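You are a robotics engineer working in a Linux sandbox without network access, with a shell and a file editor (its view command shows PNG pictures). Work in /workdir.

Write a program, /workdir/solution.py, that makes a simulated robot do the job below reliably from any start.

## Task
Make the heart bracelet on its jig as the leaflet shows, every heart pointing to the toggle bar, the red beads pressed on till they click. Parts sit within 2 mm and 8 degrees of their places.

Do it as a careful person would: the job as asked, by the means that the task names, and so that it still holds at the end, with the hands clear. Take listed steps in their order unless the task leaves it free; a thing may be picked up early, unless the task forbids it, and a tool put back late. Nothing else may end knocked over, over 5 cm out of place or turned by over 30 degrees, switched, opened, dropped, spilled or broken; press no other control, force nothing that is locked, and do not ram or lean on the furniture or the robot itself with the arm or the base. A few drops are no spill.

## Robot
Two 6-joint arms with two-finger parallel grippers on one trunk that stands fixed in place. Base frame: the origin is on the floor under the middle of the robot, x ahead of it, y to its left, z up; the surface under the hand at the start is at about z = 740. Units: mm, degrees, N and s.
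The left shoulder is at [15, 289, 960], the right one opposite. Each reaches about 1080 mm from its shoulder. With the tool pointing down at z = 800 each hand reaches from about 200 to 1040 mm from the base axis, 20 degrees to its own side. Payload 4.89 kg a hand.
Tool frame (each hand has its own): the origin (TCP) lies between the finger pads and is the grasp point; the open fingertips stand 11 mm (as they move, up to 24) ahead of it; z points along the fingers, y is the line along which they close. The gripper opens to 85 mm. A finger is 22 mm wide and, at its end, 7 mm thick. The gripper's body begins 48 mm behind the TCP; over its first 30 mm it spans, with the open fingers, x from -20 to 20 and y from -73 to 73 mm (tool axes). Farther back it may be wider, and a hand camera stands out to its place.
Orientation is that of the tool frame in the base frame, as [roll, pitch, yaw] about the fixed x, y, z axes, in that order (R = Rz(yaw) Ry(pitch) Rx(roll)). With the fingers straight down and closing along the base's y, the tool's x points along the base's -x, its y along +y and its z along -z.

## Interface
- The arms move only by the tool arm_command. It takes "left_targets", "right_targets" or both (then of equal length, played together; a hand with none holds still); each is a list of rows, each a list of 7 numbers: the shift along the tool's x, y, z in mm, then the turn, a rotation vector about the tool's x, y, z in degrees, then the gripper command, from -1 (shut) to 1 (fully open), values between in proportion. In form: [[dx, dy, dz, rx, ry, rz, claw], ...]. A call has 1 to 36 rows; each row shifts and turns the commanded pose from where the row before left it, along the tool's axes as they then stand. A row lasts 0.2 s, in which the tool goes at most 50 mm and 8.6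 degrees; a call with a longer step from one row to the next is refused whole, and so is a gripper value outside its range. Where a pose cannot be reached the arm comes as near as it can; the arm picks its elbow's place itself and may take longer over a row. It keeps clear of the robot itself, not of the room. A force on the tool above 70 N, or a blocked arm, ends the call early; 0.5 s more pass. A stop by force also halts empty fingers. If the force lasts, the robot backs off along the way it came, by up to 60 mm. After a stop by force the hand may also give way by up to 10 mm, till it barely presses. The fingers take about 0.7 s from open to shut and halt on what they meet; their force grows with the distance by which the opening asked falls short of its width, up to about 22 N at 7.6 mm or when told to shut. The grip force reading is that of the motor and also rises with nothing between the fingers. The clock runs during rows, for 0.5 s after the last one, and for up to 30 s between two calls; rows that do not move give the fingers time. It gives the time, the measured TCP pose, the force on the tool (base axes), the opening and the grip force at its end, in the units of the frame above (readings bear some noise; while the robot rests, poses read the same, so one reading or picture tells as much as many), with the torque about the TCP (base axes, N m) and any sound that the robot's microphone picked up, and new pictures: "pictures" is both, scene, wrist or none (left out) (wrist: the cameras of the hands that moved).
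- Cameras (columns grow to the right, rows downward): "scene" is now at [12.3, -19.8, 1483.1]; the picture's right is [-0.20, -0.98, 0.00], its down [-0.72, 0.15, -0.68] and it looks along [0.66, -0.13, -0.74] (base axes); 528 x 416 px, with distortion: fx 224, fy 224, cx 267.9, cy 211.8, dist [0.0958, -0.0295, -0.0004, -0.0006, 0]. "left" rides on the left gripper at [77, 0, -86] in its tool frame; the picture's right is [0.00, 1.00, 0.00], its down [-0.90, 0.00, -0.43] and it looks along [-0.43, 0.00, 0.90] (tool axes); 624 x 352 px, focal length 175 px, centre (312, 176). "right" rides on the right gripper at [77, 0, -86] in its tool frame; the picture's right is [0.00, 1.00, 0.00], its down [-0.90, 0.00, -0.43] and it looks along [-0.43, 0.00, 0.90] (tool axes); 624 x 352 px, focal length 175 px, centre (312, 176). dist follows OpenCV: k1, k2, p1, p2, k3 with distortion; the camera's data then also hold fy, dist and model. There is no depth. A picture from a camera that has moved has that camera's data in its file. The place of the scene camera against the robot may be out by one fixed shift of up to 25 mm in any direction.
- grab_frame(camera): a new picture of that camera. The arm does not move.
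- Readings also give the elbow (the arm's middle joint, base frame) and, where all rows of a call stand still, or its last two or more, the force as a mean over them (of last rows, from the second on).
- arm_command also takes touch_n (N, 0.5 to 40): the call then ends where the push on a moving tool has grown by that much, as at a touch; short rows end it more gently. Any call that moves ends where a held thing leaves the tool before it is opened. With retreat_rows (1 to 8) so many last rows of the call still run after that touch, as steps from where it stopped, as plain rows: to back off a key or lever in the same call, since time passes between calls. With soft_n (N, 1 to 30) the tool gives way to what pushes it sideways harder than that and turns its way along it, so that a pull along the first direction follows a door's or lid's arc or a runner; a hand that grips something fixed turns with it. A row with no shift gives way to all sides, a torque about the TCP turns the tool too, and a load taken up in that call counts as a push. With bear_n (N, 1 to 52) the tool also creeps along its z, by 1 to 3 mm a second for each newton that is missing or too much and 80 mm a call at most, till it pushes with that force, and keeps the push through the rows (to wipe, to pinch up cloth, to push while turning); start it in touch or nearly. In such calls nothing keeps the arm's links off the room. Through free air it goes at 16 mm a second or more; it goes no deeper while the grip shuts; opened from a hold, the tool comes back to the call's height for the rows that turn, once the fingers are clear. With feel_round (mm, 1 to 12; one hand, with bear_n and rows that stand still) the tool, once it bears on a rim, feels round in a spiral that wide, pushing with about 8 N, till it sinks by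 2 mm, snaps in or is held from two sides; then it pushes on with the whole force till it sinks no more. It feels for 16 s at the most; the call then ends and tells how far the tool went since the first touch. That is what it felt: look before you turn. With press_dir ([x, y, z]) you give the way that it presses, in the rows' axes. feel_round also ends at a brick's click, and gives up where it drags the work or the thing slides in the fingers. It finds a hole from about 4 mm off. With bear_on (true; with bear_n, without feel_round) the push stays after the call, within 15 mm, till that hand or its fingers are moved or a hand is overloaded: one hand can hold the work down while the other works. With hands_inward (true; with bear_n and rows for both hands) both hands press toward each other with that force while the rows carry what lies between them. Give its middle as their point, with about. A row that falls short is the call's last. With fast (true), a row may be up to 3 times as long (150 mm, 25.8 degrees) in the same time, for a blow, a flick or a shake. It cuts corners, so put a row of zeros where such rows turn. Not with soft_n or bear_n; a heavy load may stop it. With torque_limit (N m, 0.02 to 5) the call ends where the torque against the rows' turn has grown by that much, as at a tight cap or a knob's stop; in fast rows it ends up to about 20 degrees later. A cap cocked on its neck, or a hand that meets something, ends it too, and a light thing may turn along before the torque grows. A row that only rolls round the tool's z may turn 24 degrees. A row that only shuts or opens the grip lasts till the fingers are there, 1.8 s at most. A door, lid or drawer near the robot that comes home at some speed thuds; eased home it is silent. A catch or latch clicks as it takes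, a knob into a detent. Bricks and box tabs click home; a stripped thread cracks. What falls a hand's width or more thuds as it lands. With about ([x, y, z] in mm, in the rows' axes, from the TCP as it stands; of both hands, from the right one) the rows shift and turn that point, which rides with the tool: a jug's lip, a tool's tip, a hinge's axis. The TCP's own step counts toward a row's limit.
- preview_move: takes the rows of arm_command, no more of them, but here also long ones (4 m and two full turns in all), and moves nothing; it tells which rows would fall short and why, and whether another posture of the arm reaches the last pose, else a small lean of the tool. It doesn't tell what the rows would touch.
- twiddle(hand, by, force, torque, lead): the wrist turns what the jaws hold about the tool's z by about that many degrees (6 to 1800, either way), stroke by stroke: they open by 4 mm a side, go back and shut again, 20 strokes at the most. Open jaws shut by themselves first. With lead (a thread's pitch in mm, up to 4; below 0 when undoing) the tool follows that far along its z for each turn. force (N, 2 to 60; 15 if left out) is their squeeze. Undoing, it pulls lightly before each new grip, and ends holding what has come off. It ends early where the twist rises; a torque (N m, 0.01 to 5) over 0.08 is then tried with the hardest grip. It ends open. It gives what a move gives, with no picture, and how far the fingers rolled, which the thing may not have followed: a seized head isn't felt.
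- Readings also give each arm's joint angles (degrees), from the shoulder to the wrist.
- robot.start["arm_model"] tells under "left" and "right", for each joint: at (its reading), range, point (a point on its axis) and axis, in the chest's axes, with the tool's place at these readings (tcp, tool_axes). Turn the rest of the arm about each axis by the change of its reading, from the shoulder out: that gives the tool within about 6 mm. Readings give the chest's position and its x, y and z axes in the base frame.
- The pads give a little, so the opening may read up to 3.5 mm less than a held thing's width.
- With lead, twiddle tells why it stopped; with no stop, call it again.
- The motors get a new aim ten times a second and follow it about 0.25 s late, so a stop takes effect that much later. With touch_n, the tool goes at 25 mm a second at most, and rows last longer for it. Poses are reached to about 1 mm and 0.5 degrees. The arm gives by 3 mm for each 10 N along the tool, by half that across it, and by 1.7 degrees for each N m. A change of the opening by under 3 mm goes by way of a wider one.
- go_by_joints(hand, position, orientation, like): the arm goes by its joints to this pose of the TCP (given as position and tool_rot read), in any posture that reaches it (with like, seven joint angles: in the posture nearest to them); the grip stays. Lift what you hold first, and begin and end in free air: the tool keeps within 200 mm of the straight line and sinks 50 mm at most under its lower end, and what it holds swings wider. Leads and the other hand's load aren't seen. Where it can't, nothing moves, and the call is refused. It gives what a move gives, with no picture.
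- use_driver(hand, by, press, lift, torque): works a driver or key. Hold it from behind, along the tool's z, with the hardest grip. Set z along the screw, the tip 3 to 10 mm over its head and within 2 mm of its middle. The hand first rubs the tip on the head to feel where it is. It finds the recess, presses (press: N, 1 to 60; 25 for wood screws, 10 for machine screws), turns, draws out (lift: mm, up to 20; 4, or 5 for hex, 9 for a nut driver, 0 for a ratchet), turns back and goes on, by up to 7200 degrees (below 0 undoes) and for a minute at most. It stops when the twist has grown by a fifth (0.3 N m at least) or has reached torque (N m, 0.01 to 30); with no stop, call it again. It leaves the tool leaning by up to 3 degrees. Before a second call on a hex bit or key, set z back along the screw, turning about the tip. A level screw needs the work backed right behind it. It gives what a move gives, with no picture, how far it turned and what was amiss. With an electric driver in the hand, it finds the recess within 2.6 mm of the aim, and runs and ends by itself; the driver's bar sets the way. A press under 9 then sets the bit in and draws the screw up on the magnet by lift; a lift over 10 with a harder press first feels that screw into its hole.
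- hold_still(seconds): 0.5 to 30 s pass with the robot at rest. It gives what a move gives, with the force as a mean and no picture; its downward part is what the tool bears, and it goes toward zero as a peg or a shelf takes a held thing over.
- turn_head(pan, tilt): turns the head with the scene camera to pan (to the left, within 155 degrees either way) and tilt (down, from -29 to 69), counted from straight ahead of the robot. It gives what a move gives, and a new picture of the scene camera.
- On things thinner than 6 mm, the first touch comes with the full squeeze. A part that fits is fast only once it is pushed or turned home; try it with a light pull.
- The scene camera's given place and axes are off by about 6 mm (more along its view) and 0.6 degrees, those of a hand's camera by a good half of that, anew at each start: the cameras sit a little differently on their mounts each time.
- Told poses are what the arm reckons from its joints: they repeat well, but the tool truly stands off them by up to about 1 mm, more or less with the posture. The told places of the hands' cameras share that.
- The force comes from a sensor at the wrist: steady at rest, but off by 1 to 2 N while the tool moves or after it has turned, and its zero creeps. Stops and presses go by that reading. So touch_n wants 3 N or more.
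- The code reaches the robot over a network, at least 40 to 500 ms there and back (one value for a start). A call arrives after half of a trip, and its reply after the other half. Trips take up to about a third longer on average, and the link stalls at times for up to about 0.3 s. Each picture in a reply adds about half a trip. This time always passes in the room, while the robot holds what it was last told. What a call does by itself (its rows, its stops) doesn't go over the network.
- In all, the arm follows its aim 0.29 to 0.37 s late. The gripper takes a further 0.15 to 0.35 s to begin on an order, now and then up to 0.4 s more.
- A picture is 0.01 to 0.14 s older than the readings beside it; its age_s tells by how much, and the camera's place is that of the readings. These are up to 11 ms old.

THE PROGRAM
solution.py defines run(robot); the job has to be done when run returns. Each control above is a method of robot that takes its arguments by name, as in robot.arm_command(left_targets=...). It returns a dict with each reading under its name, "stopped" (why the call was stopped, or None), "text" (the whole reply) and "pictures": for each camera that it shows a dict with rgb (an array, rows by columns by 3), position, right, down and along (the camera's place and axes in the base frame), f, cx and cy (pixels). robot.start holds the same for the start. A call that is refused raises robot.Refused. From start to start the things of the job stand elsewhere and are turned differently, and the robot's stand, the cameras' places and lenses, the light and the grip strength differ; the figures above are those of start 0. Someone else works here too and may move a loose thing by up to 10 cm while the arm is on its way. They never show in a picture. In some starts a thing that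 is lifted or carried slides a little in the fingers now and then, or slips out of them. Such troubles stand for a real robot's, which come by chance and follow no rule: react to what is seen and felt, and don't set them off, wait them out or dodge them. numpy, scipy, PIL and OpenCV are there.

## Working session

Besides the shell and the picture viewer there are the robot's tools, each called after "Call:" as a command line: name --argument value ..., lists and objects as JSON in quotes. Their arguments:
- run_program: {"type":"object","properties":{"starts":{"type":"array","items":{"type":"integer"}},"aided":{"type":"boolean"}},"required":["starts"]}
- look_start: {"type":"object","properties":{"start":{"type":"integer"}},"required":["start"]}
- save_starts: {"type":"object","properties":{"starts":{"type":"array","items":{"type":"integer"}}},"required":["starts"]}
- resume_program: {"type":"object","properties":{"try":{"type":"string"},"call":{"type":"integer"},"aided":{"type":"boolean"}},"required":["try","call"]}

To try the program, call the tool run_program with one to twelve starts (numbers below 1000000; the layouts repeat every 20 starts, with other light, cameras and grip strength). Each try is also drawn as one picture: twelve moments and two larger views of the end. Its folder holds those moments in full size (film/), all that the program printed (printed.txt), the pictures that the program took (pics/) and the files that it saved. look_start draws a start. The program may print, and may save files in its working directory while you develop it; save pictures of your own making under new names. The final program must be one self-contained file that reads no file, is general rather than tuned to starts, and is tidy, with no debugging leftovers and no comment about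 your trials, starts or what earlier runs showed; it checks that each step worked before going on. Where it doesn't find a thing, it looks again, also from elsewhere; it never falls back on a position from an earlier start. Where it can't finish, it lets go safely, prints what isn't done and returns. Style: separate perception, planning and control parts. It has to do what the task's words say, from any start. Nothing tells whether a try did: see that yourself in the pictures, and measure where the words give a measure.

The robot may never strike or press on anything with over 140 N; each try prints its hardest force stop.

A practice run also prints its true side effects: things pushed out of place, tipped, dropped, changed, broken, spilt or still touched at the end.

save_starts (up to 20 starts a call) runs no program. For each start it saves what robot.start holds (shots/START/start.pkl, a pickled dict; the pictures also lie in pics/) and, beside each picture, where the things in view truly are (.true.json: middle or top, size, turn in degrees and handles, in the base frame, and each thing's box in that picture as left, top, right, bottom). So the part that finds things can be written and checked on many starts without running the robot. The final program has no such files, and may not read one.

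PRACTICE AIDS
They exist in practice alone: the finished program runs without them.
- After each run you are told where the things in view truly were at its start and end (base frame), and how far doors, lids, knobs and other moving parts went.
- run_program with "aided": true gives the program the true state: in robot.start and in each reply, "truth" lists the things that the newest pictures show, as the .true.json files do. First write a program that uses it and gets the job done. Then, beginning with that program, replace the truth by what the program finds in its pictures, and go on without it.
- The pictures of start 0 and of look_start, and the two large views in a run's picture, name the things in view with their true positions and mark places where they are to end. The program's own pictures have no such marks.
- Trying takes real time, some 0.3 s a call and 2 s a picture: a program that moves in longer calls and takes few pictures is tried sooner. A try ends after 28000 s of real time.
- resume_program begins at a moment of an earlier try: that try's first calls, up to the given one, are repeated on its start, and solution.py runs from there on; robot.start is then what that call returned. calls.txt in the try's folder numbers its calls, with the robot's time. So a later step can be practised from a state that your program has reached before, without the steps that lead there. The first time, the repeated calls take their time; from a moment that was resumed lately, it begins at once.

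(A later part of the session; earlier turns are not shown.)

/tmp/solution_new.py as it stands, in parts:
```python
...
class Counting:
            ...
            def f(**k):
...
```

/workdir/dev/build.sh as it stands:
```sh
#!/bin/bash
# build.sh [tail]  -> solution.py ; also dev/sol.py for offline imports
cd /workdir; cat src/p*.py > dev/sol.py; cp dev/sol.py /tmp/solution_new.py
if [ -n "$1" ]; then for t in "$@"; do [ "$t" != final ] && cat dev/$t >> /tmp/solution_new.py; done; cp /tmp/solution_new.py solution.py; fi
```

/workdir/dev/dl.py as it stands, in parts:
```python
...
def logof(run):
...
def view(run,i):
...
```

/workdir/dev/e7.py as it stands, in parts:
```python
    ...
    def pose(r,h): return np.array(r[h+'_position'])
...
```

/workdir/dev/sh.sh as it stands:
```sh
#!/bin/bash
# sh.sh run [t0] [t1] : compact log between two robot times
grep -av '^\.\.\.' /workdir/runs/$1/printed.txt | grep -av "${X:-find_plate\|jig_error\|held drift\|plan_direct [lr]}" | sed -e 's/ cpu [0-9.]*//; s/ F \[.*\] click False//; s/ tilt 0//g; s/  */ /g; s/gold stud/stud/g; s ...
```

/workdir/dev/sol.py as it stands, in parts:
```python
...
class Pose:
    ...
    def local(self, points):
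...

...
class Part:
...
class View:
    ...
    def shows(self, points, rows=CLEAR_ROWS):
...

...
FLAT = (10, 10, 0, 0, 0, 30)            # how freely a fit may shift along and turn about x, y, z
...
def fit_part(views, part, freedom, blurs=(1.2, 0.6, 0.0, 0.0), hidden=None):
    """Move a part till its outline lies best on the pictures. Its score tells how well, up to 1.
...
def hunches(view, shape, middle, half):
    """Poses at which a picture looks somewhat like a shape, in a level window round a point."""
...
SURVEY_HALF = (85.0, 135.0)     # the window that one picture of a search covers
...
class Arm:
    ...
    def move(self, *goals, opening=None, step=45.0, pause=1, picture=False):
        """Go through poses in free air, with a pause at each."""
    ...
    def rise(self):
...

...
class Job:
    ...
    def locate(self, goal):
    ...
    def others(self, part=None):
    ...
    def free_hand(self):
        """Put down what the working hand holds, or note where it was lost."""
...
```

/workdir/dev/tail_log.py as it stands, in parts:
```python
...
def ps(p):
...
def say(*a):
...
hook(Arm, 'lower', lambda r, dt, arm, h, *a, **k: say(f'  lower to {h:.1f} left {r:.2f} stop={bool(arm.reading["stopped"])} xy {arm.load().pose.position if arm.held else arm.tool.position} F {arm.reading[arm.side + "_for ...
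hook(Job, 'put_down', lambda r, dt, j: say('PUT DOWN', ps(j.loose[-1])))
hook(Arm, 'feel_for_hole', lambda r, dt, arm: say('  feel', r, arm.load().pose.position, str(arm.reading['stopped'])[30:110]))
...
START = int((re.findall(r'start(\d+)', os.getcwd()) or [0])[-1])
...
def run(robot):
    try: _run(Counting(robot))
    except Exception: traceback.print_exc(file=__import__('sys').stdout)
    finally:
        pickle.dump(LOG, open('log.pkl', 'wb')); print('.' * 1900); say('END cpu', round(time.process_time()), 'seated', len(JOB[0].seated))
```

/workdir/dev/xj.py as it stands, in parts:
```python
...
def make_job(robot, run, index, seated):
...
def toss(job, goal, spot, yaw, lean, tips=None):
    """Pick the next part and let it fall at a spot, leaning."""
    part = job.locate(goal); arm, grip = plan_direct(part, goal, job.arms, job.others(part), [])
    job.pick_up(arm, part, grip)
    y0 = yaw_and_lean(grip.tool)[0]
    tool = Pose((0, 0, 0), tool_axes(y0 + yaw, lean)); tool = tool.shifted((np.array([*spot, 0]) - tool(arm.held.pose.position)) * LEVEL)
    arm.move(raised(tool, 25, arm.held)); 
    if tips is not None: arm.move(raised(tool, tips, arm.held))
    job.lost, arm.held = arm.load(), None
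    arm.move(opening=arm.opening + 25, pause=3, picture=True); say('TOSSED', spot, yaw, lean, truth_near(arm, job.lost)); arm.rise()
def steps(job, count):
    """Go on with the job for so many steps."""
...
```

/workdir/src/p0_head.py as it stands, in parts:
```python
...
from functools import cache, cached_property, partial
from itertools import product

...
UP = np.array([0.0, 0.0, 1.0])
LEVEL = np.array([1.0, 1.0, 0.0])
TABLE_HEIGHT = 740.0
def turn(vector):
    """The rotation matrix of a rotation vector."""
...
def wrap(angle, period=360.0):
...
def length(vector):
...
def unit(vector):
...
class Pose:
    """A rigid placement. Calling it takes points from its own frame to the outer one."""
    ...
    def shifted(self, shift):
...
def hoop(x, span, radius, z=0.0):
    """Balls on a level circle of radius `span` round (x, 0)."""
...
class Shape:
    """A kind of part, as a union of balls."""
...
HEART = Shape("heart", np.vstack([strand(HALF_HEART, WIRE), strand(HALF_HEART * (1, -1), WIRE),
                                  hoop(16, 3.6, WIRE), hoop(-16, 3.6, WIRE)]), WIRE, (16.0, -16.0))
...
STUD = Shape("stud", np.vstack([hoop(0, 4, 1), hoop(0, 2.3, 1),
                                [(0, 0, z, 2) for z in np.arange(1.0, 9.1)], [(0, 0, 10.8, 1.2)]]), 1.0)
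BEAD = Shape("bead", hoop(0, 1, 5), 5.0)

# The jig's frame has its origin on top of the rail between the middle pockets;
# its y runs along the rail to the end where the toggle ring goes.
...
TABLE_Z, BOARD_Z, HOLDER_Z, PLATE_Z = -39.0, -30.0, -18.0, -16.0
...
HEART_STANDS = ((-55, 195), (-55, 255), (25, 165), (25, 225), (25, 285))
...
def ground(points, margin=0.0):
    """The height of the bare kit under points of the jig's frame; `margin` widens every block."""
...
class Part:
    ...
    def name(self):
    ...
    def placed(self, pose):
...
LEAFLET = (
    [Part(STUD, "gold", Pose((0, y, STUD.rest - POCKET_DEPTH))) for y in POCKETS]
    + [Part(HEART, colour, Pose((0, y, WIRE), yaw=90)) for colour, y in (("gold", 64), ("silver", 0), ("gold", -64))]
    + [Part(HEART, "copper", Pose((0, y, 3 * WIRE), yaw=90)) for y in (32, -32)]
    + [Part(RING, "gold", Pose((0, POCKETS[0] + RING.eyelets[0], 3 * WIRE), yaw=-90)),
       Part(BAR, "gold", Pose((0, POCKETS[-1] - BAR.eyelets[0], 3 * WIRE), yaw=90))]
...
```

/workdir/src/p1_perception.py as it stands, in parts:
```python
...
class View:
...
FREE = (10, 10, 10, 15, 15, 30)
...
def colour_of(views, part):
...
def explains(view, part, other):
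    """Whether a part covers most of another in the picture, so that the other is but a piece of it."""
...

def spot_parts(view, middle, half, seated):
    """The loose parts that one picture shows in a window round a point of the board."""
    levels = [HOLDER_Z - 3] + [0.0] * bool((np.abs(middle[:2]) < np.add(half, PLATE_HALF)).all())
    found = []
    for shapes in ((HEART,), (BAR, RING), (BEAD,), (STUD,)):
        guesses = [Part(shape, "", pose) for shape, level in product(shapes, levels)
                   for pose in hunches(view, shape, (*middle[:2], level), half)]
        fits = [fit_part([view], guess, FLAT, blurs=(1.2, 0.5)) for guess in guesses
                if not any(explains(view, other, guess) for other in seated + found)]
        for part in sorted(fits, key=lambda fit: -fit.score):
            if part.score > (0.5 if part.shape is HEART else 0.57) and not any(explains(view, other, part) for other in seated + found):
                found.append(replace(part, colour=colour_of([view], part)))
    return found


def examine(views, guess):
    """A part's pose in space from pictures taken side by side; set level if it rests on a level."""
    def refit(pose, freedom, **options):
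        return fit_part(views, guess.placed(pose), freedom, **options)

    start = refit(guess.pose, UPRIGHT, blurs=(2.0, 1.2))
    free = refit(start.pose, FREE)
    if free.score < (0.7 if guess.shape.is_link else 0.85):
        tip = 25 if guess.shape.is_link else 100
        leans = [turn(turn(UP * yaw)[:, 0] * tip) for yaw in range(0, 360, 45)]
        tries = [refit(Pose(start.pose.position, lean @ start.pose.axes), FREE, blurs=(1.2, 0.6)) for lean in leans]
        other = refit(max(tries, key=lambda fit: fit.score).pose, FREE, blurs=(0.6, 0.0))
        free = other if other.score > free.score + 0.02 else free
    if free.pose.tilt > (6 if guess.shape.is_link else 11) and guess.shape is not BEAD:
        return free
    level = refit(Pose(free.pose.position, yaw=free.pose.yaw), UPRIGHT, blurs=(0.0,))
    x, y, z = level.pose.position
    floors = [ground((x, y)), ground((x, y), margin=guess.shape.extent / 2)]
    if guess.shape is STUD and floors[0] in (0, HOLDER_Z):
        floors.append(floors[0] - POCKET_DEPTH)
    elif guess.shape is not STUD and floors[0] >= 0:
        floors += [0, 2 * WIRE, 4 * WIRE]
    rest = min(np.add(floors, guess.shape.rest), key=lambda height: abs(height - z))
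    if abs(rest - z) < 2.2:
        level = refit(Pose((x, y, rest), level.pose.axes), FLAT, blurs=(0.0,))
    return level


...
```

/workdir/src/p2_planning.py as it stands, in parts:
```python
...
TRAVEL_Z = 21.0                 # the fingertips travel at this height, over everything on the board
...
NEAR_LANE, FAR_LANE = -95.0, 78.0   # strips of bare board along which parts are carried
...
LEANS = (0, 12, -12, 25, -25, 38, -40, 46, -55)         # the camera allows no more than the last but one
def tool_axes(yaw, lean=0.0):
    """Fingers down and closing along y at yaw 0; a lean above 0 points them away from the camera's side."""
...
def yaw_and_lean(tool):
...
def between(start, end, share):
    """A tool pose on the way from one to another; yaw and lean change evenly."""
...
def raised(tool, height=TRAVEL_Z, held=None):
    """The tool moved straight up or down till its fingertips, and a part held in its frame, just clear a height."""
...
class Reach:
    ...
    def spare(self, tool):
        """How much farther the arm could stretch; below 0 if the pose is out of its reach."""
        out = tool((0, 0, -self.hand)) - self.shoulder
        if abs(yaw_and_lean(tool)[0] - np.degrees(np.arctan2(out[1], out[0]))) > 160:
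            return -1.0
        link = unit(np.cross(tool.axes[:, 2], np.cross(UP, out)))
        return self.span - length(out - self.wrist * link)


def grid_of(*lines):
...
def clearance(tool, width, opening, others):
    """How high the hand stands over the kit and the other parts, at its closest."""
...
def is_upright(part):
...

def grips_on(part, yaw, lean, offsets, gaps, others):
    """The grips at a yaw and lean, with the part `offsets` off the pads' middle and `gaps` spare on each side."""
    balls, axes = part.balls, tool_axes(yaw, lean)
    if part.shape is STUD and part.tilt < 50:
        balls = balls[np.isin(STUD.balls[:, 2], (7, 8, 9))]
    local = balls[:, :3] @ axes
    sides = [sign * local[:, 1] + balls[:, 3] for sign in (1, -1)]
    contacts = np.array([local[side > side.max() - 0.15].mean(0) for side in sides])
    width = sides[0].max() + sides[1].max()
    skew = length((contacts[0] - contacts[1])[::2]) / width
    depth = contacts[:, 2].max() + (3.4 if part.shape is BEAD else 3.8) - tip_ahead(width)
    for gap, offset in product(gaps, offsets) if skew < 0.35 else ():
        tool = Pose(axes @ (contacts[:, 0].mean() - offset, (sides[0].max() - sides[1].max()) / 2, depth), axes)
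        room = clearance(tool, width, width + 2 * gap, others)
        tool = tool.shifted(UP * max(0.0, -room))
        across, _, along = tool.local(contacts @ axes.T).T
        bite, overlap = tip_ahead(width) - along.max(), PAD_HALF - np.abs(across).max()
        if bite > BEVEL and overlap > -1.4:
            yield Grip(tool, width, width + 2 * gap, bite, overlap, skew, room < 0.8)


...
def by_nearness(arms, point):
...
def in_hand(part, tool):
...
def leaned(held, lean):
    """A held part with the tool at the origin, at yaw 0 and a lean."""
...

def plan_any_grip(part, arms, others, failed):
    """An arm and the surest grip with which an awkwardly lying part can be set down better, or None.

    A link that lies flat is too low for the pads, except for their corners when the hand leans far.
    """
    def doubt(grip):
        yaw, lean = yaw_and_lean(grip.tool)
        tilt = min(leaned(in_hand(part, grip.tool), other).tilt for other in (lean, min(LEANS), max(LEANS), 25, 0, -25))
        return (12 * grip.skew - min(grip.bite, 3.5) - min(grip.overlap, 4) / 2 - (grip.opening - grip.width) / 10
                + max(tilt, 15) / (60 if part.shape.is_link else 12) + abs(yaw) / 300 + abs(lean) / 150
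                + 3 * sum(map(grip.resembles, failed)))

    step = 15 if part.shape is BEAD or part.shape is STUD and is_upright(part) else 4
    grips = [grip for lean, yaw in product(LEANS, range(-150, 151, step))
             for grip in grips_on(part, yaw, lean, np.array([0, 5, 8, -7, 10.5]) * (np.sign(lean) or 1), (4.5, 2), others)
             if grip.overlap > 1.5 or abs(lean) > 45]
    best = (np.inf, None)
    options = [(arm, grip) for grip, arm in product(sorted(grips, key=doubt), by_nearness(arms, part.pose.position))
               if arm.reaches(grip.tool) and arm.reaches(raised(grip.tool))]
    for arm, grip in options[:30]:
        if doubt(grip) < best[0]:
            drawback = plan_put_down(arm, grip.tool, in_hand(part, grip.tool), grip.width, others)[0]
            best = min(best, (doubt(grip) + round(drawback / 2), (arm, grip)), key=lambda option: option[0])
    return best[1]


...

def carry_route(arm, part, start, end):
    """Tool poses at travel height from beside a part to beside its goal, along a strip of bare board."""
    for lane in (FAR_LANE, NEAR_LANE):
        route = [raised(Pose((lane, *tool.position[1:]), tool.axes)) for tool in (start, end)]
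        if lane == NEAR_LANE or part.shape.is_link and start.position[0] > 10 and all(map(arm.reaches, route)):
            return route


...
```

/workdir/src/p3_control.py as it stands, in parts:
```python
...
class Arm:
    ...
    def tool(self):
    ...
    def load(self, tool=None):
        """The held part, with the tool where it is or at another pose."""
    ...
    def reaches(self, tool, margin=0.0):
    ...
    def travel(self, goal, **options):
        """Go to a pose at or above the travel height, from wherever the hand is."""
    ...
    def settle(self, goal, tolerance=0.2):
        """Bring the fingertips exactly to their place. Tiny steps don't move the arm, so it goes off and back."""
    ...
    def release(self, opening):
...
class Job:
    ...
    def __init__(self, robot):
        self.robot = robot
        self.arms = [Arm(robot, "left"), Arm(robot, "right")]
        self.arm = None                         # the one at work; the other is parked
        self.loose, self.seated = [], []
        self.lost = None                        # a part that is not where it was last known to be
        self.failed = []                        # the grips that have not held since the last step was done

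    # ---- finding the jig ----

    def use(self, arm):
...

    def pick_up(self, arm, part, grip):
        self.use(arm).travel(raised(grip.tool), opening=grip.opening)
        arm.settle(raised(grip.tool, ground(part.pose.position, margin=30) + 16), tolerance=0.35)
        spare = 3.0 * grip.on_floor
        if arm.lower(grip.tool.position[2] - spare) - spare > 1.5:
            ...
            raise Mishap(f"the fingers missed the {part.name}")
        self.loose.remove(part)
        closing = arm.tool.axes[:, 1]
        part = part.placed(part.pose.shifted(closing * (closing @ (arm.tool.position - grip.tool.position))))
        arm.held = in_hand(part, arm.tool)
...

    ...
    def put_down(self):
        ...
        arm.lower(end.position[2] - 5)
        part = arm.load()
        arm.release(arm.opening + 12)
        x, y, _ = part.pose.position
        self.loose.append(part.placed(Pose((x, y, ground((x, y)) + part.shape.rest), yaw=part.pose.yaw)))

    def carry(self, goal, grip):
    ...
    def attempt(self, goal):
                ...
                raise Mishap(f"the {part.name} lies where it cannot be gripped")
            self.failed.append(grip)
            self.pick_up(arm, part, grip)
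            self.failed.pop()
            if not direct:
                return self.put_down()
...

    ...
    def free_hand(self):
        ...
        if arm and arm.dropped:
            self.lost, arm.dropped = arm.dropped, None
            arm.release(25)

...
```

```bash
cd /workdir; python3 - <<'E'
import re
def sub(path, old, new):
    s=open(path).read(); assert s.count(old)==1,(path,old,s.count(old)); open(path,'w').write(s.replace(old,new))
P='src/p2_planning.py'
sub(P,'''        out = tool((0, 0, -self.hand)) - self.shoulder
        if abs(yaw_and_lean(tool)[0] - np.degrees(np.arctan2(out[1], out[0]))) > 160:
            return -1.0
        link = unit(np.cross(tool.axes[:, 2], np.cross(UP, out)))
        return self.span - length(out - self.wrist * link)
''','''        out = tool((0, 0, -self.hand)) - self.shoulder
        forearm_end = out - self.wrist * unit(np.cross(tool.axes[:, 2], np.cross(UP, out)))
        twist = yaw_and_lean(tool)[0] - np.degrees(np.arctan2(out[1], out[0]))
        if abs(twist) > 160 or self.shoulder[2] + forearm_end[2] < TABLE_HEIGHT + 100:
            return -1.0
        return self.span - length(forearm_end)
''')
s=open(P).read()
a=s.index('def plan_any_grip'); b=s.index('def carry_route')
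s=s[:a]+'''def landing_doubt(held, lean):
    """How doubtful it is that a held part comes to stand upright when the hand leans, touches the ground and opens."""
    part, hand = leaned(held, lean), Pose(axes=tool_axes(0, lean))
    fall = max(0.0, part.bottom + raised(hand, 0).position[2])
    return max(part.tilt - (55 if held.shape is STUD else 10), 0) / 8 + part.tilt / 100 + fall / 8


def plan_any_grip(part, arms, others, failed):
    """An arm and the surest grip with which an awkwardly lying part can be set down better, or None.

    A link that lies flat is too low for the pads, except for their corners when the hand leans far.
    """
    def grip_doubt(grip):
        yaw, lean = yaw_and_lean(grip.tool)
        return (12 * grip.skew - min(grip.bite, 3.5) - min(grip.overlap, 3) / 2 - (grip.opening - grip.width) / 10
                + abs(yaw) / 300 + abs(lean) / 150 + 3 * sum(map(grip.resembles, failed)))

    def doubt(grip):
        return grip_doubt(grip) + min(landing_doubt(in_hand(part, grip.tool), lean) for lean in LEANS)

    step = 15 if part.shape is BEAD or part.shape is STUD and is_upright(part) else 4
    offsets = np.array([0, 5, 8.5, -8.5, 10.5])
    grips = [grip for lean, yaw in product(LEANS, range(-150, 151, step))
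             for grip in grips_on(part, yaw, lean, offsets * (np.sign(lean) or 1), (4.5, 2), others)
             if grip.overlap > 1.5 or abs(lean) > 45]
    options = ((arm, grip) for grip, arm in product(sorted(grips, key=doubt), by_nearness(arms, part.pose.position))
               if arm.reaches(grip.tool) and arm.reaches(raised(grip.tool)))
    best, least = None, np.inf
    for arm, grip in islice(options, 30):
        if doubt(grip) < least:
            total = grip_doubt(grip) + plan_put_down(arm, grip.tool, in_hand(part, grip.tool), grip.width, others)[0]
            best, least = ((arm, grip), total) if total < least - 0.2 else (best, least)
    return best


def plan_put_down(arm, tool, held, width, others):
    """How to set a held part down where it is easy to grip: upright, and a link on a free stand.

    Returns a measure of what falls short of that, and the tool's poses on the way.
    """
    yaw, lean = yaw_and_lean(tool)
    options = []
    for new_lean in {*LEANS, round(lean)}:
        part, doubt = leaned(held, new_lean), landing_doubt(held, new_lean)
        places = [((NEAR_LANE, y, BOARD_Z), new_yaw, doubt + 2.0 * part.shape.is_link)
                  for y, new_yaw in product((0, 45, -45, 90, -90), (90, -90, 0))]
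        if part.shape.is_link and part.tilt < 10:
            places += [((x, y, HOLDER_Z), wrap(facing - part.pose.yaw), part.tilt / 10)
                       for (x, y), facing in product(HEART_STANDS, (0, 180))]
        for spot, new_yaw, drawback in places:
            room = min([26] + [length((other.pose.position - spot)[:2]) - other.shape.extent for other in others])
            end = Pose(spot - turn(UP * new_yaw) @ (*part.pose.position[:2], part.bottom), tool_axes(new_yaw, new_lean))
            effort = abs(new_lean - lean) / 400 + abs(new_yaw - yaw) / 600 + length(end.position - tool.position) / 1500
            options.append((drawback + 26 - room + effort, end))
    for drawback, end in sorted(options, key=lambda option: option[0]):
        route = [raised(pose, TRAVEL_Z + 4, held) for pose in (tool, end)]
        on_the_way = (between(*route, share) for share in (0.25, 0.5, 0.75, 1))
        if arm.reaches(end) and all(arm.reaches(pose) and clearance(pose, 0, 40, []) > 5 for pose in on_the_way):
            fall = max(0.0, -clearance(end, width, width + 12, others))
            if fall < 15:
                return drawback, [*route, end.shifted(UP * fall)]
    return 100.0, [raised(tool), raised(tool).shifted(-UP * 9)]


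'''+s[b:]
open(P,'w').write(s)
sub('src/p0_head.py','from itertools import product','from itertools import islice, product')
C='src/p3_control.py'
sub(C,'''        self.use(arm).travel(raised(grip.tool), opening=grip.opening)
        arm.settle(raised(grip.tool, ground''','''        self.lose(part)
        self.failed.append(grip)
        self.use(arm).travel(raised(grip.tool), opening=grip.opening)
        arm.settle(raised(grip.tool, ground''')
sub(C,'''        self.loose.remove(part)
        closing = arm.tool.axes[:, 1]
''','''        self.lost = None
        self.failed.pop()
        closing = arm.tool.axes[:, 1]
''')
sub(C,'''            self.failed.append(grip)
            self.pick_up(arm, part, grip)
            self.failed.pop()
''','''            self.pick_up(arm, part, grip)
''')
sub(C,'''        part = arm.load()
        arm.release(arm.opening + 12)
        x, y, _ = part.pose.position
        self.loose.append(part.placed(Pose((x, y, ground((x, y)) + part.shape.rest), yaw=part.pose.yaw)))
''','''        self.lose(arm.load())
        arm.release(arm.opening + 12)
''')
sub(C,'''    def pick_up(self, arm, part, grip):''','''    def lose(self, part):
        """Have a part looked for anew, beginning where it was last."""
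        self.loose, self.lost = [other for other in self.loose if other is not part], part

    def pick_up(self, arm, part, grip):''')
sub(C,'''            self.lost, arm.dropped = arm.dropped, None
''','''            self.lose(arm.dropped)
            arm.dropped = None
''')
sub('dev/tail_log.py',"say('PUT DOWN', ps(j.loose[-1]))","say('PUT DOWN', ps(j.lost), yaw_and_lean(j.arm.tool).round())")
E
dev/build.sh; cd dev; timeout 500 python3 -u pl.py | tail -38 | cut -c1-200
```

```text
   red bead right yl [15.  8.] w11.9 o20.9 bite 3.1 ov 7.9 sk 0.02 floor True
   red bead right yl [-0.  0.] w12.0 o21.0 bite 3.4 ov 8.0 sk 0.00 floor False
gold heart (-95, 0, -28.9) 5 left yl [ 2. 46.] w29.0 o38.0 bite 2.5 ov -0.9 sk 0.00 floor True -> 0.2 [ 24. 285.   6.] [-3. 46.] tilt 0 h 50 2.7s
gold heart (-95, 0, -28.9) 70 left yl [70. 46.] w29.0 o38.0 bite 2.5 ov -0.9 sk 0.00 floor True -> 0.3 [ 24. 285.   6.] [-0. 46.] tilt 0 h 50 3.5s
gold heart (-95, 0, -28.9) 140 left yl [ 50. -55.] w41.4 o50.4 bite 2.9 ov -0.7 sk 0.00 floor True -> 0.3 [ 25. 294.   4.] [ 90. -55.] tilt 0 h 48 3.2s
gold heart (-95, 0, -28.9) -100 left yl [-10.  46.] w41.4 o50.4 bite 2.5 ov -0.9 sk 0.00 floor True -> 0.3 [ 25. 291.   5.] [-90.  46.] tilt 0 h 50 2.9s
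gold heart (78, 100, -28.9) 5 left yl [ 2. 46.] w29.0 o38.0 bite 2.5 ov -0.9 sk 0.00 floor True -> 0.1 [ 24. 285.   6.] [-3. 46.] tilt 0 h 50 2.6s
gold heart (78, 100, -28.9) 70 left yl [-110.   46.] w29.0 o38.0 bite 2.5 ov -0.9 sk 0.00 floor True -> 0.3 [ 12. 285.   6.] [-0. 46.] tilt 0 h 50 3.1s
gold heart (78, 100, -28.9) 140 left yl [-130.  -55.] w41.4 o50.4 bite 2.9 ov -0.7 sk 0.00 floor True -> 0.2 [ 25. 276.   4.] [-90. -55.] tilt 0 h 48 3.1s
gold heart (78, 100, -28.9) -100 left yl [-10.  46.] w41.4 o50.4 bite 2.4 ov -1.0 sk 0.00 floor True -> 0.3 [ 25. 291.   5.] [-90.  46.] tilt 0 h 50 2.9s
gold heart (-30, -60, -14.9) 5 None None 3.2s
gold heart (-30, -60, -14.9) 70 None None 3.1s
gold heart (-30, -60, -14.9) 140 right yl [146. -55.] w29.0 o38.0 bite 2.8 ov -1.2 sk 0.03 floor True -> 2.9 [-94. -80.   1.] [ 90. -40.] tilt 15 h 48 3.8s
gold heart (-30, -60, -14.9) -100 left yl [-10.  46.] w41.4 o45.4 bite 2.4 ov -1.0 sk 0.00 floor True -> 0.3 [ 25. 171.   5.] [-90.  46.] tilt 0 h 50 3.6s
gold toggle ring (-95, 200, -28.9) 5 left yl [ 18. -55.] w18.0 o27.0 bite 2.9 ov -0.7 sk 0.00 floor True -> 0.3 [-61. 253.   5.] [-167.  -55.] tilt 0 h 48 3.1s
gold toggle ring (-95, 200, -28.9) 70 left yl [-18.  46.] w26.8 o35.8 bite 2.4 ov -1.1 sk 0.02 floor True -> 0.1 [-55. 202.   6.] [-88.  46.] tilt 0 h 50 2.7s
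gold toggle ring (-95, 200, -28.9) 140 left yl [-34. -55.] w18.0 o27.0 bite 2.6 ov -1.2 sk 0.01 floor True -> 0.2 [-69. 194.   5.] [-174.  -55.] tilt 0 h 48 3.1s
gold toggle ring (-95, 200, -28.9) -100 left yl [-10.  46.] w26.8 o35.8 bite 2.5 ov -0.9 sk 0.00 floor True -> 0.2 [-55. 202.   6.] [-90.  46.] tilt 0 h 50 2.5s
gold toggle bar (-95, 0, -28.9) 5 left yl [ 66. -55.] w26.9 o35.9 bite 2.9 ov -1.0 sk 0.03 floor True -> 0.1 [-51. 208.   5.] [ 61. -55.] tilt 0 h 48 4.0s
gold toggle bar (-95, 0, -28.9) 70 right yl [-50. -55.] w26.9 o35.9 bite 2.9 ov -0.8 sk 0.01 floor True -> 0.3 [ 20. 161.   5.] [-120.  -55.] tilt 0 h 48 3.8s
gold toggle bar (-95, 0, -28.9) 140 left yl [ 50. -55.] w23.9 o32.9 bite 2.9 ov -0.7 sk 0.00 floor True -> 0.2 [-55. 205.   5.] [ 90. -55.] tilt 0 h 48 3.6s
gold toggle bar (-95, 0, -28.9) -100 left yl [-10.  46.] w23.9 o32.9 bite 2.5 ov -0.9 sk 0.00 floor True -> 0.3 [-55. 202.   7.] [-90.  46.] tilt 0 h 50 3.8s
gold toggle bar (-50, 0, -28.9) 5 left yl [ 6. 46.] w24.0 o33.0 bite 2.4 ov -1.1 sk 0.02 floor True -> 0.1 [  8. 165.   7.] [ 1. 46.] tilt 0 h 50 5.0s
gold toggle bar (-50, 0, -28.9) 70 None None 4.6s
gold toggle bar (-50, 0, -28.9) 140 None None 5.3s
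gold toggle bar (-50, 0, -28.9) -100 None None 4.8s
gold stud (-95, -200, -25.5) 5 right yl [  6. -40.] w10.0 o19.0 bite 3.8 ov 2.4 sk 0.01 floor True -> 1.2 [-108.  -90.   -4.] [-0. 12.] tilt 55 h 51 3.4s
gold stud (-95, -200, -25.5) 70 right yl [-110.    0.] w10.0 o19.0 bite 3.8 ov 2.5 sk 0.00 floor True -> 0.8 [ -95. -102.   -7.] [-90. -55.] tilt 52 h 50 3.3s
gold stud (-95, -200, -25.5) 140 right yl [-38.   0.] w10.0 o19.0 bite 3.8 ov 2.4 sk 0.03 floor True -> 0.8 [ -95. -102.   -7.] [-90. -55.] tilt 52 h 50 3.7s
gold stud (-95, -200, -25.5) -100 left yl [78.  0.] w10.0 o19.0 bite 3.8 ov 2.4 sk 0.03 floor True -> 0.8 [-95. -78.  -7.] [ 90. -55.] tilt 52 h 50 3.2s
gold stud (-95, -100, -25.5) 5 right yl [6. 0.] w10.0 o19.0 bite 3.8 ov 2.4 sk 0.01 floor True -> 1.5 [-104.  -90.   -5.] [-0. 46.] tilt 61 h 50 3.2s
gold stud (-95, -100, -25.5) 70 right yl [-110.    0.] w10.0 o19.0 bite 3.8 ov 2.5 sk 0.00 floor True -> 0.7 [ -95. -102.   -7.] [-90. -55.] tilt 52 h 50 3.0s
gold stud (-95, -100, -25.5) 140 right yl [-38.   0.] w10.0 o19.0 bite 3.8 ov 2.4 sk 0.03 floor True -> 0.8 [ -95. -102.   -7.] [-90. -55.] tilt 52 h 50 3.6s
gold stud (-95, -100, -25.5) -100 left yl [78.  0.] w10.0 o19.0 bite 3.8 ov 2.4 sk 0.03 floor True -> 0.7 [-95. -78.  -7.] [ 90. -55.] tilt 52 h 50 3.1s
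gold stud (-22, 30, -11.5) 5 left yl [  6. -12.] w10.0 o19.0 bite 3.3 ov 5.8 sk 0.01 floor True -> 1.9 [-113.   45.   -5.] [-0. 46.] tilt 49 h 51 3.7s
gold stud (-22, 30, -11.5) 70 None None 3.1s
gold stud (-22, 30, -11.5) 140 left yl [-34.   0.] w10.0 o19.0 bite 3.8 ov 2.1 sk 0.08 floor True -> 0.8 [-95.  33.  -7.] [-90. -55.] tilt 52 h 50 3.6s
gold stud (-22, 30, -11.5) -100 left yl [62.  0.] w9.6 o13.6 bite 3.8 ov 2.0 sk 0.10 floor True -> 0.8 [-95.  10.  -6.] [ 90. -55.] tilt 55 h 49 3.0s
```

```bash
cd /workdir; python3 - <<'E'
def sub(path, old, new):
    s=open(path).read(); assert s.count(old)==1,(path,old,s.count(old)); open(path,'w').write(s.replace(old,new))
P='src/p2_planning.py'
sub(P,'''        twist = yaw_and_lean(tool)[0] - np.degrees(np.arctan2(out[1], out[0]))
        if abs(twist) > 160 or self.shoulder[2] + forearm_end[2] < TABLE_HEIGHT + 100:
''','''        yaw, bearing = yaw_and_lean(tool)[0], np.degrees(np.arctan2(out[1], out[0]))
        if max(abs(yaw), abs(yaw - bearing)) > 160 or self.shoulder[2] + forearm_end[2] < TABLE_HEIGHT + 100:
''')
sub(P,'''def grips_on(part, yaw, lean, offsets, gaps, others):''','''def grips_on(part, yaw, lean, offsets, gaps, others, skews=(0.0, 0.35)):''')
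sub(P,'''if skew < 0.35 else ():''','''if skews[0] <= skew < skews[1] else ():''')
sub(P,'''def plan_any_grip(part, arms, others, failed):''','''def plan_any_grip(part, arms, others, failed, skews=(0.0, 0.35)):''')
sub(P,'''(4.5, 2), others)
''','''(4.5, 2), others, skews)
''')
sub(P,'''    return best


def plan_put_down''','''    return best if best or skews[0] else plan_any_grip(part, arms, others, failed, skews=(skews[1], 1.0))


def plan_put_down''')
E
dev/build.sh; cat > /tmp/a.py <<'E'
import sys; sys.path.insert(0,'/workdir/dev')
from dl import *
import glob,os
# all views with a lying stud in truth
for run in sorted(glob.glob('/workdir/runs/0[12][09]_*')):
    run=os.path.basename(run)
    if not os.path.exists(f'/workdir/runs/{run}/log.pkl') or run<'019': continue
    L=logof(run); n=0
    for i,e in enumerate(L):
        for t in e['truth'] or []:
            if 'stud' in t['name'] and t['tilt']>60 and e['pose'][0][2]>170:
                v=view(run,i); c=v.jig.local(t['centre'])
                if not v.shows(c): continue
                hs=[h for h in hunches(v,STUD,(c[0],c[1],-21),(30,30)) if length((h.position-c)[:2])<9]
                out=[]
                for h in hs:
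                    up=fit_part([v],Part(STUD,'',h),FLAT,blurs=(1.2,.5))
                    t0=time.time()
                    ly=max((fit_part([v],Part(STUD,'',Pose(up.pose.position+UP*4,yaw=y)@Pose((-2,0,0),turn((0,108,0)))),FLAT,blurs=(1.2,.5)) for y in range(0,360,45)),key=lambda f:f.score)
                    out.append(f'up {up.score:.2f} ly {ly.score:.2f} err {length((ly.pose((0,0,4.7))-c)[:2]):.1f} {time.time()-t0:.1f}s')
                print(run,i,c.round(),out)
E
timeout 550 python3 -u /tmp/a.py
```

```text
020_start21 2 [ -95. -160.  -26.] ['up 0.69 ly 0.81 err 0.2 0.0s']
020_start21 17 [ -98. -102.  -27.] ['up 0.74 ly 0.75 err 0.8 0.0s']
020_start21 21 [ -98. -102.  -27.] ['up 0.72 ly 0.74 err 0.6 0.0s']
020_start21 25 [ -98. -102.  -27.] ['up 0.68 ly 0.72 err 1.0 0.0s']
020_start21 29 [ -98. -102.  -27.] ['up 0.71 ly 0.74 err 0.5 0.0s']
020_start21 33 [ -99. -102.  -27.] ['up 0.70 ly 0.72 err 0.4 0.0s']
020_start21 43 [-100. -103.  -27.] ['up 0.64 ly 0.86 err 0.4 0.0s']
```

```bash
cd /workdir; python3 - <<'E'
def sub(path, old, new):
    s=open(path).read(); assert s.count(old)==1,(path,old,s.count(old)); open(path,'w').write(s.replace(old,new))
P='src/p1_perception.py'
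sub(P,'''def spot_parts(view, middle, half, seated):''','''def stances(part):
    """Other ways in which a part may rest at about the same place."""
    yaws = range(0, 360, 45)
    if part.shape is STUD:
        foot = Pose((*part.pose((0, 0, 2))[:2], part.bottom))
        poses = [foot @ Pose(UP * STUD.rest)] + [foot @ Pose(yaw=yaw) @ FALLEN_STUD for yaw in yaws]
    else:
        poses = [Pose(part.pose.position, turn(turn(UP * yaw)[:, 0] * 25) @ part.pose.axes) for yaw in yaws]
    return [part.placed(pose) for pose in poses]


def spot_parts(view, middle, half, seated):''')
sub(P,'''                if not any(explains(view, other, guess) for other in seated + found)]
        for part in sorted(fits, key=lambda fit: -fit.score):
            if part.score > (0.5 if part.shape is HEART else 0.57) and not any(explains(view, other, part) for other in seated + found):
                found.append(replace(part, colour=colour_of([view], part)))
''','''                if is_new(guess)]
        fits += [fit_part([view], guess, FLAT, blurs=(1.2, 0.5)) for fit in fits
                 if fit.shape is STUD and 0.4 < fit.score < 0.8 for guess in stances(fit)[1:]]
        for part in sorted(fits, key=lambda fit: -fit.score):
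            if part.score > (0.5 if part.shape is HEART else 0.57 if part.tilt < 1 else 0.68) and is_new(part):
                found.append(replace(part, colour=colour_of([view], part)))
''')
sub(P,'''    levels = [HOLDER_Z - 3] + [0.0]''','''    def is_new(part):
        return not any(explains(view, other, part) for other in seated + found)

    levels = [HOLDER_Z - 3] + [0.0]''')
sub(P,'''    if free.score < (0.7 if guess.shape.is_link else 0.85):
        tip = 25 if guess.shape.is_link else 100
        leans = [turn(turn(UP * yaw)[:, 0] * tip) for yaw in range(0, 360, 45)]
        tries = [refit(Pose(start.pose.position, lean @ start.pose.axes), FREE, blurs=(1.2, 0.6)) for lean in leans]
''','''    if free.score < (0.7 if guess.shape.is_link else 0.85):
        tries = [refit(stance.pose, FREE, blurs=(1.2, 0.6)) for stance in stances(start)]
''')
sub('src/p0_head.py','''BEAD = Shape("bead", hoop(0, 1, 5), 5.0)
''','''BEAD = Shape("bead", hoop(0, 1, 5), 5.0)
FALLEN_STUD = Pose((-2, 0, 5), turn((0, 108, 0)))       # on its rim and its tip, from the ground under its middle
''')
E
sed -i 's/    part = job.locate(goal); arm, grip = plan_direct(part, goal, job.arms, job.others(part), \[\])/    part = job.locate(goal); arm, grip = plan_direct(part, goal, job.arms, job.others(part), []) or plan_any_grip(part, job.arms, job.others(part), [])/' dev/xj.py
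cat >> dev/xj.py <<'E'
def lay(job, goal, spot, yaw, tips, first=30, second=-55):
    """Pick the next upright part with one lean and let it go with another."""
    part = job.locate(goal); arm = by_nearness(job.arms, part.pose.position)[0]
    grip = next(g for y in (0, 90, 45, -45) for g in grips_on(part, y, first, (7, 0), (4.5, 2.5), job.others(part)))
    job.pick_up(arm, part, grip)
    tool = Pose((0, 0, 0), tool_axes(yaw, second)); tool = tool.shifted((np.array([*spot, 0]) - tool(arm.held.pose.position)) * LEVEL)
    arm.move(raised(tool, 25, arm.held)); arm.move(raised(tool, tips, arm.held))
    job.lost, arm.held = arm.load(), None
    arm.move(opening=arm.opening + 12, pause=3); arm.rise(); say('LAID', spot, yaw)
E
cat > dev/x2.py <<'E'
def script(robot):
    job = make_job(robot, f'019_start{START}', 15, 0)
    for spot, yaw, tips in (((-95, -200), 70, -28), ((-72, -130), -60, -28), ((-20, 30), -80, -14), ((-44, -40), 40, -28), ((55, -60), -100, -28), ((-70, -260), 0, -16)):
        goal = LEAFLET[len(job.seated)]
        for _ in range(2):
            try: lay(job, goal, spot, yaw, tips); break
            except Mishap as m: say('toss failed', m); job.free_hand()
            except StopIteration: say('no toss'); break
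        if not steps(job, 1): break
E
dev/build.sh tail_log.py xj.py x2.py; cat > /tmp/a.py <<'E'
import sys; sys.path.insert(0,'/workdir/dev')
from dl import *
for run in ('019_start0','019_start21','019_start23','019_start30','020_start21'):
    for l in open(f'/workdir/runs/{run}/printed.txt'):
        m=re.search(r'v(\d+) spot \[ *([-\d.]+) +([-\d.]+) *\]',l)
        if m:
            v=view(run,int(m[1])); t=time.time(); r=spot_parts(v,np.array([float(m[2]),float(m[3]),-18]),SURVEY_HALF,v.seated)
            print(run,m[1],f'{time.time()-t:.1f}s',l.count('[')-1,len(r),[f"{p.shape.name[-4:]} {p.pose.position.round()} t{p.tilt:.0f} {p.score:.2f}" for p in r if p.tilt>1 or p.score<0.62])
E
timeout 500 python3 -u /tmp/a.py
```

```text
019_start0 7 1.7s 7 7 []
019_start0 15 0.8s 12 12 []
019_start21 7 0.9s 7 7 []
019_start21 15 0.7s 12 12 []
019_start21 20 0.6s 2 2 []
019_start23 7 0.9s 7 7 []
019_start23 15 0.8s 12 12 []
019_start23 32 0.6s 3 3 []
019_start30 7 0.9s 7 7 []
019_start30 15 0.7s 12 12 []
020_start21 2 0.7s 5 6 ['stud [ -97. -163.  -25.] t108 0.82']
020_start21 43 0.8s 3 3 ['stud [ -96. -100.  -25.] t108 0.86']
```

Call:
resume_program --try "019_start0" --call 36 --aided true

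```text
start 0: the program ran to its end; ended at 421 s after 189 calls; force stops 2, the hardest at 70 N; side effects: none; picture: runs/021_start0/film.png
truly, at the start (base frame, mm): gold heart link middle [815.0, 155.0, 762.0], turned -180.0 degrees; copper heart link middle [815.0, 95.0, 762.0], turned -180.0 degrees; silver heart link middle [815.0, 35.0, 762.0], turned -180.0 degrees; copper heart link middle [735.0, 125.0, 762.0], turned -180.0 degrees; gold heart link middle [735.0, 65.0, 762.0], turned -180.0 degrees; toggle bar middle [737.0, 5.0, 762.0], turned -180.0 degrees; toggle ring middle [735.0, 185.0, 762.0], turned 180.0 degrees; bracelet jig middle [790.0, -130.0, 765.0], turned -90.0 degrees; work board middle [800.0, -130.0, 750.0], turned -90.0 degrees
truly, at the end (base frame, mm): link stud middle [790.0, -50.0, 783.0], turned -78.0 degrees; link stud middle [790.0, -82.0, 783.0], turned -168.0 degrees; link stud middle [790.0, -114.0, 783.0], turned 90.0 degrees; link stud middle [735.0, -398.0, 765.0], turned -90.0 degrees; link stud middle [735.0, -434.0, 765.0], turned -90.0 degrees; link stud middle [696.0, -186.0, 753.0], turned -82.0 degrees; gold heart link middle [815.0, 155.0, 762.0], turned -180.0 degrees; copper heart link middle [815.0, 95.0, 762.0], turned -180.0 degrees; silver heart link middle [815.0, 35.0, 762.0], turned 180.0 degrees; copper heart link middle [735.0, 125.0, 762.0], turned -180.0 degrees; gold heart link middle [735.0, 65.0, 762.0], turned -180.0 degrees; toggle bar middle [737.0, 5.0, 762.0], turned -180.0 degrees; cap bead middle [815.0, -290.0, 766.0], turned -90.0 degrees; cap bead middle [815.0, -326.0, 766.0], turned -90.0 degrees; cap bead middle [815.0, -362.0, 766.0], turned -90.0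 degrees; cap bead middle [815.0, -398.0, 766.0], turned -90.0 degrees
ime.process_time(); r = old(*a, **k); after(r, time.process_time() - t, *a, **k); return r
                                 ~~~^^^^^^^^^
  File "solution.py", line 1340, in put_down
    arm.move(*route, step=25)
    ~~~~~~~~^^^^^^^^^^^^^^^^^
  File "solution.py", line 1055, in move
    stopped = self.send(rows[first:first + MOST_ROWS], pictures="wrist" if picture and last else "none")
  File "solution.py", line 1039, in send
    raise Mishap(f"the {self.dropped.name} slipped out of the fingers")
<run_path>.Mishap: the gold stud slipped out of the fingers
........................................................................................................................................................................................................................................................................................................................................................................................................................................................................................................................................................................................................................................................................................................................................................................................................................................................................................................................................................................................................................................................................................................................................................................................................................................................................................................................................................................................................................................................................................................................................................................................................................................................................................................................................................................................................................................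....................................................................................................................................
t=420 c=189 r v37 END cpu 15 seated 3
```

```bash
cd /workdir; W=220 dev/sh.sh 021_start0 | grep -av "plan_direct None" | head -70
```

```text
t=85 r v1 examine [stud -55.0,-160.0,-19.0 yaw 0.0 s1.00] -> [stud -55.3,-160.3,-19.0 yaw -1.3 s0.90] truth [ -54.9 -160.3 -14. ] yaw -90.0
t=96 r v1 lower to 9.9 left 0.06 stop=False xy [ -59.54 -160.45 9.96]
t=108 r v1 LAID (-95, -200) 70
t=111 r v2 spot [ -95. -200.] [gol stud -56,-232,-17 0.92] [gol stud -56,-196,-17 0.92] [gol stud -56,-267,-17 0.91] [gol stud -56,-339,-17 0.91] [gol stud -56,-303,-17 0.90] [gol stud -99,-193,-25 0.81]
t=116 r v4 examine [stud -99.2,-193.0,-25.0 yaw -130.5 tilt 108 s0.81] -> [stud -99.1,-193.2,-24.6 yaw -129.0 tilt 113 s0.85] truth [ -96. -190.3 -26.1] yaw 15.0 tilt 108
t=116 r v4 plan_any_grip right [ -93.64 -186.68 -4.45] [-130. 0.] w10.0 o19.0 bite 3.8 ov 2.5 floor False
t=129 r v4 lower to -4.5 left -0.21 stop=False xy [ -93.66 -187.12 -4.66]
t=140 r v4 lower to -12.2 left 5.32 stop=True xy [-95.32 -89.96 -25.05]
t=143 r v4 PUT DOWN [stud -95.3,-90.0,-25.1 yaw 89.8 tilt 58 s0.85] [-90. -55.]
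t=147 r v5 spot [-95. -90.] [gol stud -56,-230,-17 0.91] [gol stud -56,-195,-17 0.91] [gol stud -95,-94,-29 0.84]
t=151 r v7 examine [stud -95.4,-93.7,-29.0 yaw 0.6 s0.84] -> [stud -95.5,-93.2,-29.0 yaw 3.2 s0.90] truth [-94.9 -93.3 -24. ] yaw -80.0
t=158 r v7 lower to -0.9 left 0.00 stop=False xy [-89.1 -93.33 -0.9 ]
t=180 r v9 lower to 23.3 left 3.77 stop=True xy [ 0.26 80.25 -1.23]
t=186 r v11 examine [stud 0.0,80.0,-1.0 yaw 0.0 s1.00] -> [stud -0.2,79.9,-1.0 yaw -3.1 s0.90] truth [ 0.2 79.6 4.1] yaw -78.0
t=190 r v13 examine [stud -56.0,-194.8,-17.0 yaw 3.9 s0.91] -> [stud -55.1,-196.1,-19.0 yaw -0.9 s0.89] truth [ -55. -196.3 -14.1] yaw -90.0
t=207 r v13 lower to 9.9 left -0.26 stop=False xy [ -59.27 -196.15 9.64]
t=219 r v13 LAID (-72, -130) -60
t=223 r v14 spot [ -71. -128.] [gol stud -56,-231,-17 0.92] [gol stud -56,-266,-17 0.91] [gol stud -69,-131,-25 0.86]
t=227 r v16 examine [stud -69.4,-131.3,-25.0 yaw 118.6 tilt 108 s0.86] -> [stud -69.2,-131.6,-24.6 yaw 126.1 tilt 113 s0.81] truth [ -66.9 -135.3 -26. ] yaw -150.0 tilt 108
t=227 r v16 plan_any_grip right [ -63.76 -141.75 -6.21] [-62. -55.] w10.0 o19.0 bite 3.8 ov 2.4 floor False
t=240 r v16 lower to -6.2 left 0.68 stop=False xy [ -63.63 -141.84 -5.53]
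t=251 r v16 lower to -9.2 left 5.34 stop=True xy [-95.23 -90.35 -22.2 ]
t=254 r v16 PUT DOWN [stud -95.2,-90.4,-22.2 yaw -94.3 tilt 46 s0.81] [-90. 12.]
t=258 r v17 spot [-95. -90.] [gol stud -56,-230,-17 0.92] [gol stud -95,-88,-29 0.85]
t=262 r v19 examine [stud -95.3,-88.1,-29.0 yaw -0.4 s0.85] -> [stud -94.9,-87.9,-29.0 yaw 3.9 s0.91] truth [-94.9 -88.3 -24. ] yaw -171.0
t=272 r v19 lower to -0.9 left 0.11 stop=False xy [-88.99 -87.63 -0.8 ]
t=290 r v21 lower to 23.2 left 3.69 stop=True xy [-0.01 48.03 -1.32]
t=296 r v23 examine [stud 0.0,48.0,-1.0 yaw 0.0 s1.00] -> [stud -0.1,48.0,-1.0 yaw 3.1 s0.90] truth [ 0.2 47.6 4.1] yaw -168.0
t=299 r v25 examine [stud -56.0,-230.3,-17.0 yaw 2.3 s0.92] -> [stud -55.2,-232.1,-19.0 yaw 4.0 s0.89] truth [ -55. -232.3 -14.1] yaw -90.0
t=315 r v25 lower to 9.9 left 0.11 stop=False xy [ -58.99 -232.15 10.02]
t=324 r v25 toss failed stopped in row 2 (right hand): the force on the tool passed its limit at 70 N (the readings are from after the stop); the commanded pose is now the measured one
t=332 r v25 lower to -4.3 left 5.55 stop=True xy [-94.95 -0.37 -28.09]
t=336 r v25 PUT DOWN [stud -95.0,-0.4,-28.1 yaw -86.0 tilt 5 s0.89] [-90. 25.]
t=339 r v26 spot [-95. -0.] [gol bar -53,134,-17 0.89] [gol stud -95,-1,-29 0.90]
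t=343 r v28 examine [stud -95.1,-1.0,-29.0 yaw -0.1 s0.90] -> [stud -95.2,-0.7,-29.0 yaw 3.1 s0.91] truth [-94.8 -0.3 -24. ] yaw -180.0
t=348 r v28 lower to -0.1 left 0.35 stop=False xy [-99.43 -0.82 0.25]
t=357 r v28 toss failed stopped in row 2 (right hand): the force on the tool passed its limit at 70 N (the readings are from after the stop); the commanded pose is now the measured one
t=366 r v28 lower to -5.1 left 4.77 stop=True xy [-95.2 0.11 -28.87]
t=369 r v28 PUT DOWN [stud -95.2,0.1,-28.9 yaw -86.8 tilt 6 s0.91] [-90. 25.]
t=372 r v29 spot [-95. 0.] [gol bar -53,134,-17 0.88] [gol stud -95,0,-29 0.85]
t=376 r v31 examine [stud -95.1,0.1,-29.0 yaw 0.2 s0.85] -> [stud -95.1,-0.0,-29.0 yaw -1.6 s0.90] truth [-94.8 -0.3 -24. ] yaw 90.0
t=382 r v31 lower to -0.9 left -0.14 stop=False xy [-89.03 -0.03 -1.05]
t=395 r v33 lower to 23.0 left 3.71 stop=True xy [-0.02 16.46 -1.28]
t=401 r v35 examine [stud 0.0,16.0,-1.0 yaw 0.0 s1.00] -> [stud -0.1,16.1,-1.0 yaw -1.8 s0.90] truth [ 0.2 15.6 4.1] yaw 90.0
t=405 r v37 examine [stud -56.2,-338.5,-17.0 yaw -3.9 s0.91] -> [stud -55.2,-340.1,-19.0 yaw -10.7 s0.89] truth [ -55.1 -340.3 -14.1] yaw -90.0
t=410 r v37 lower to 9.9 left 0.25 stop=False xy [ -58.77 -339.75 10.15]
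t=417 r v37 toss failed the right arm fell short by 45 mm
Traceback (most recent call last):
 File "solution.py", line 1602, in script
 try: lay(job, goal, spot, yaw, tips); break
 ~~~^^^^^^^^^^^^^^^^^^^^^^^^^^^^
 File "solution.py", line 1594, in lay
 arm.move(raised(tool, 25, arm.held)); arm.move(raised(tool, tips, arm.held))
 ~~~~~~~~^^^^^^^^^^^^^^^^^^^^^^^^^^^^
 File "solution.py", line 1064, in move
 raise Mishap(f"the {self.side} arm fell short by {length(miss):.0f} mm")
<run_path>.Mishap: the right arm fell short by 45 mm

During handling of the above exception, another exception occurred:

Traceback (most recent call last):
 File "solution.py", line 1546, in run
 try: _run(Counting(robot))
 ~~~~^^^^^^^^^^^^^^^^^
 File "solution.py", line 1587, in _run
 def _run(robot): script(robot._r)
 ~~~~~~^^^^^^^^^^
 File "solution.py", line 1603, in script
 except Mishap as m: say('toss failed', m); job.free_hand()
 ~~~~~~~~~~~~~^^
```

```bash
cd /workdir; python3 - <<'E'
s=open('dev/xj.py').read()
s=s.replace("""    arm.move(raised(tool, 25, arm.held)); arm.move(raised(tool, tips, arm.held))
    job.lost, arm.held = arm.load(), None
    arm.move(opening=arm.opening + 12, pause=3)""","""    low = raised(tool, tips, arm.held); low = low.shifted(UP * max(0, 1.5 - clearance(low, arm.opening, arm.opening + 12, job.others())))
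    assert arm.reaches(low), 'reach'
    arm.move(raised(tool, 25, arm.held)); arm.move(low)
    job.lost, arm.held = arm.load(), None
    arm.move(opening=arm.opening + 12, pause=3)""")
open('dev/xj.py','w').write(s)
E
cat > dev/x2.py <<'E'
def script(robot):
    job = make_job(robot, f'019_start{START}', 15, 0)
    for spot, yaw, tips in (((-22, -30), -10, -14), ((-45, -40), 10, -28), ((-18, 30), -80, -14), ((-70, -235), 60, -28), ((-44, -160), 0, -16), ((1, -60), 90, 1)):
        goal = LEAFLET[len(job.seated)]
        for _ in range(2):
            try: lay(job, goal, spot, yaw, tips); break
            except Mishap as m: say('toss failed', m); job.free_hand()
            except (StopIteration, AssertionError): say('no toss'); job.free_hand(); break
        if not steps(job, 1): break
E
dev/build.sh tail_log.py xj.py x2.py; sed -i "s/print('.' \* 1900); //" dev/tail_log.py; grep -n "END cpu" dev/tail_log.py | cut -c1-200
```

```text
78:        pickle.dump(LOG, open('log.pkl', 'wb')); say('END cpu', round(time.process_time()), 'seated', len(JOB[0].seated))
```

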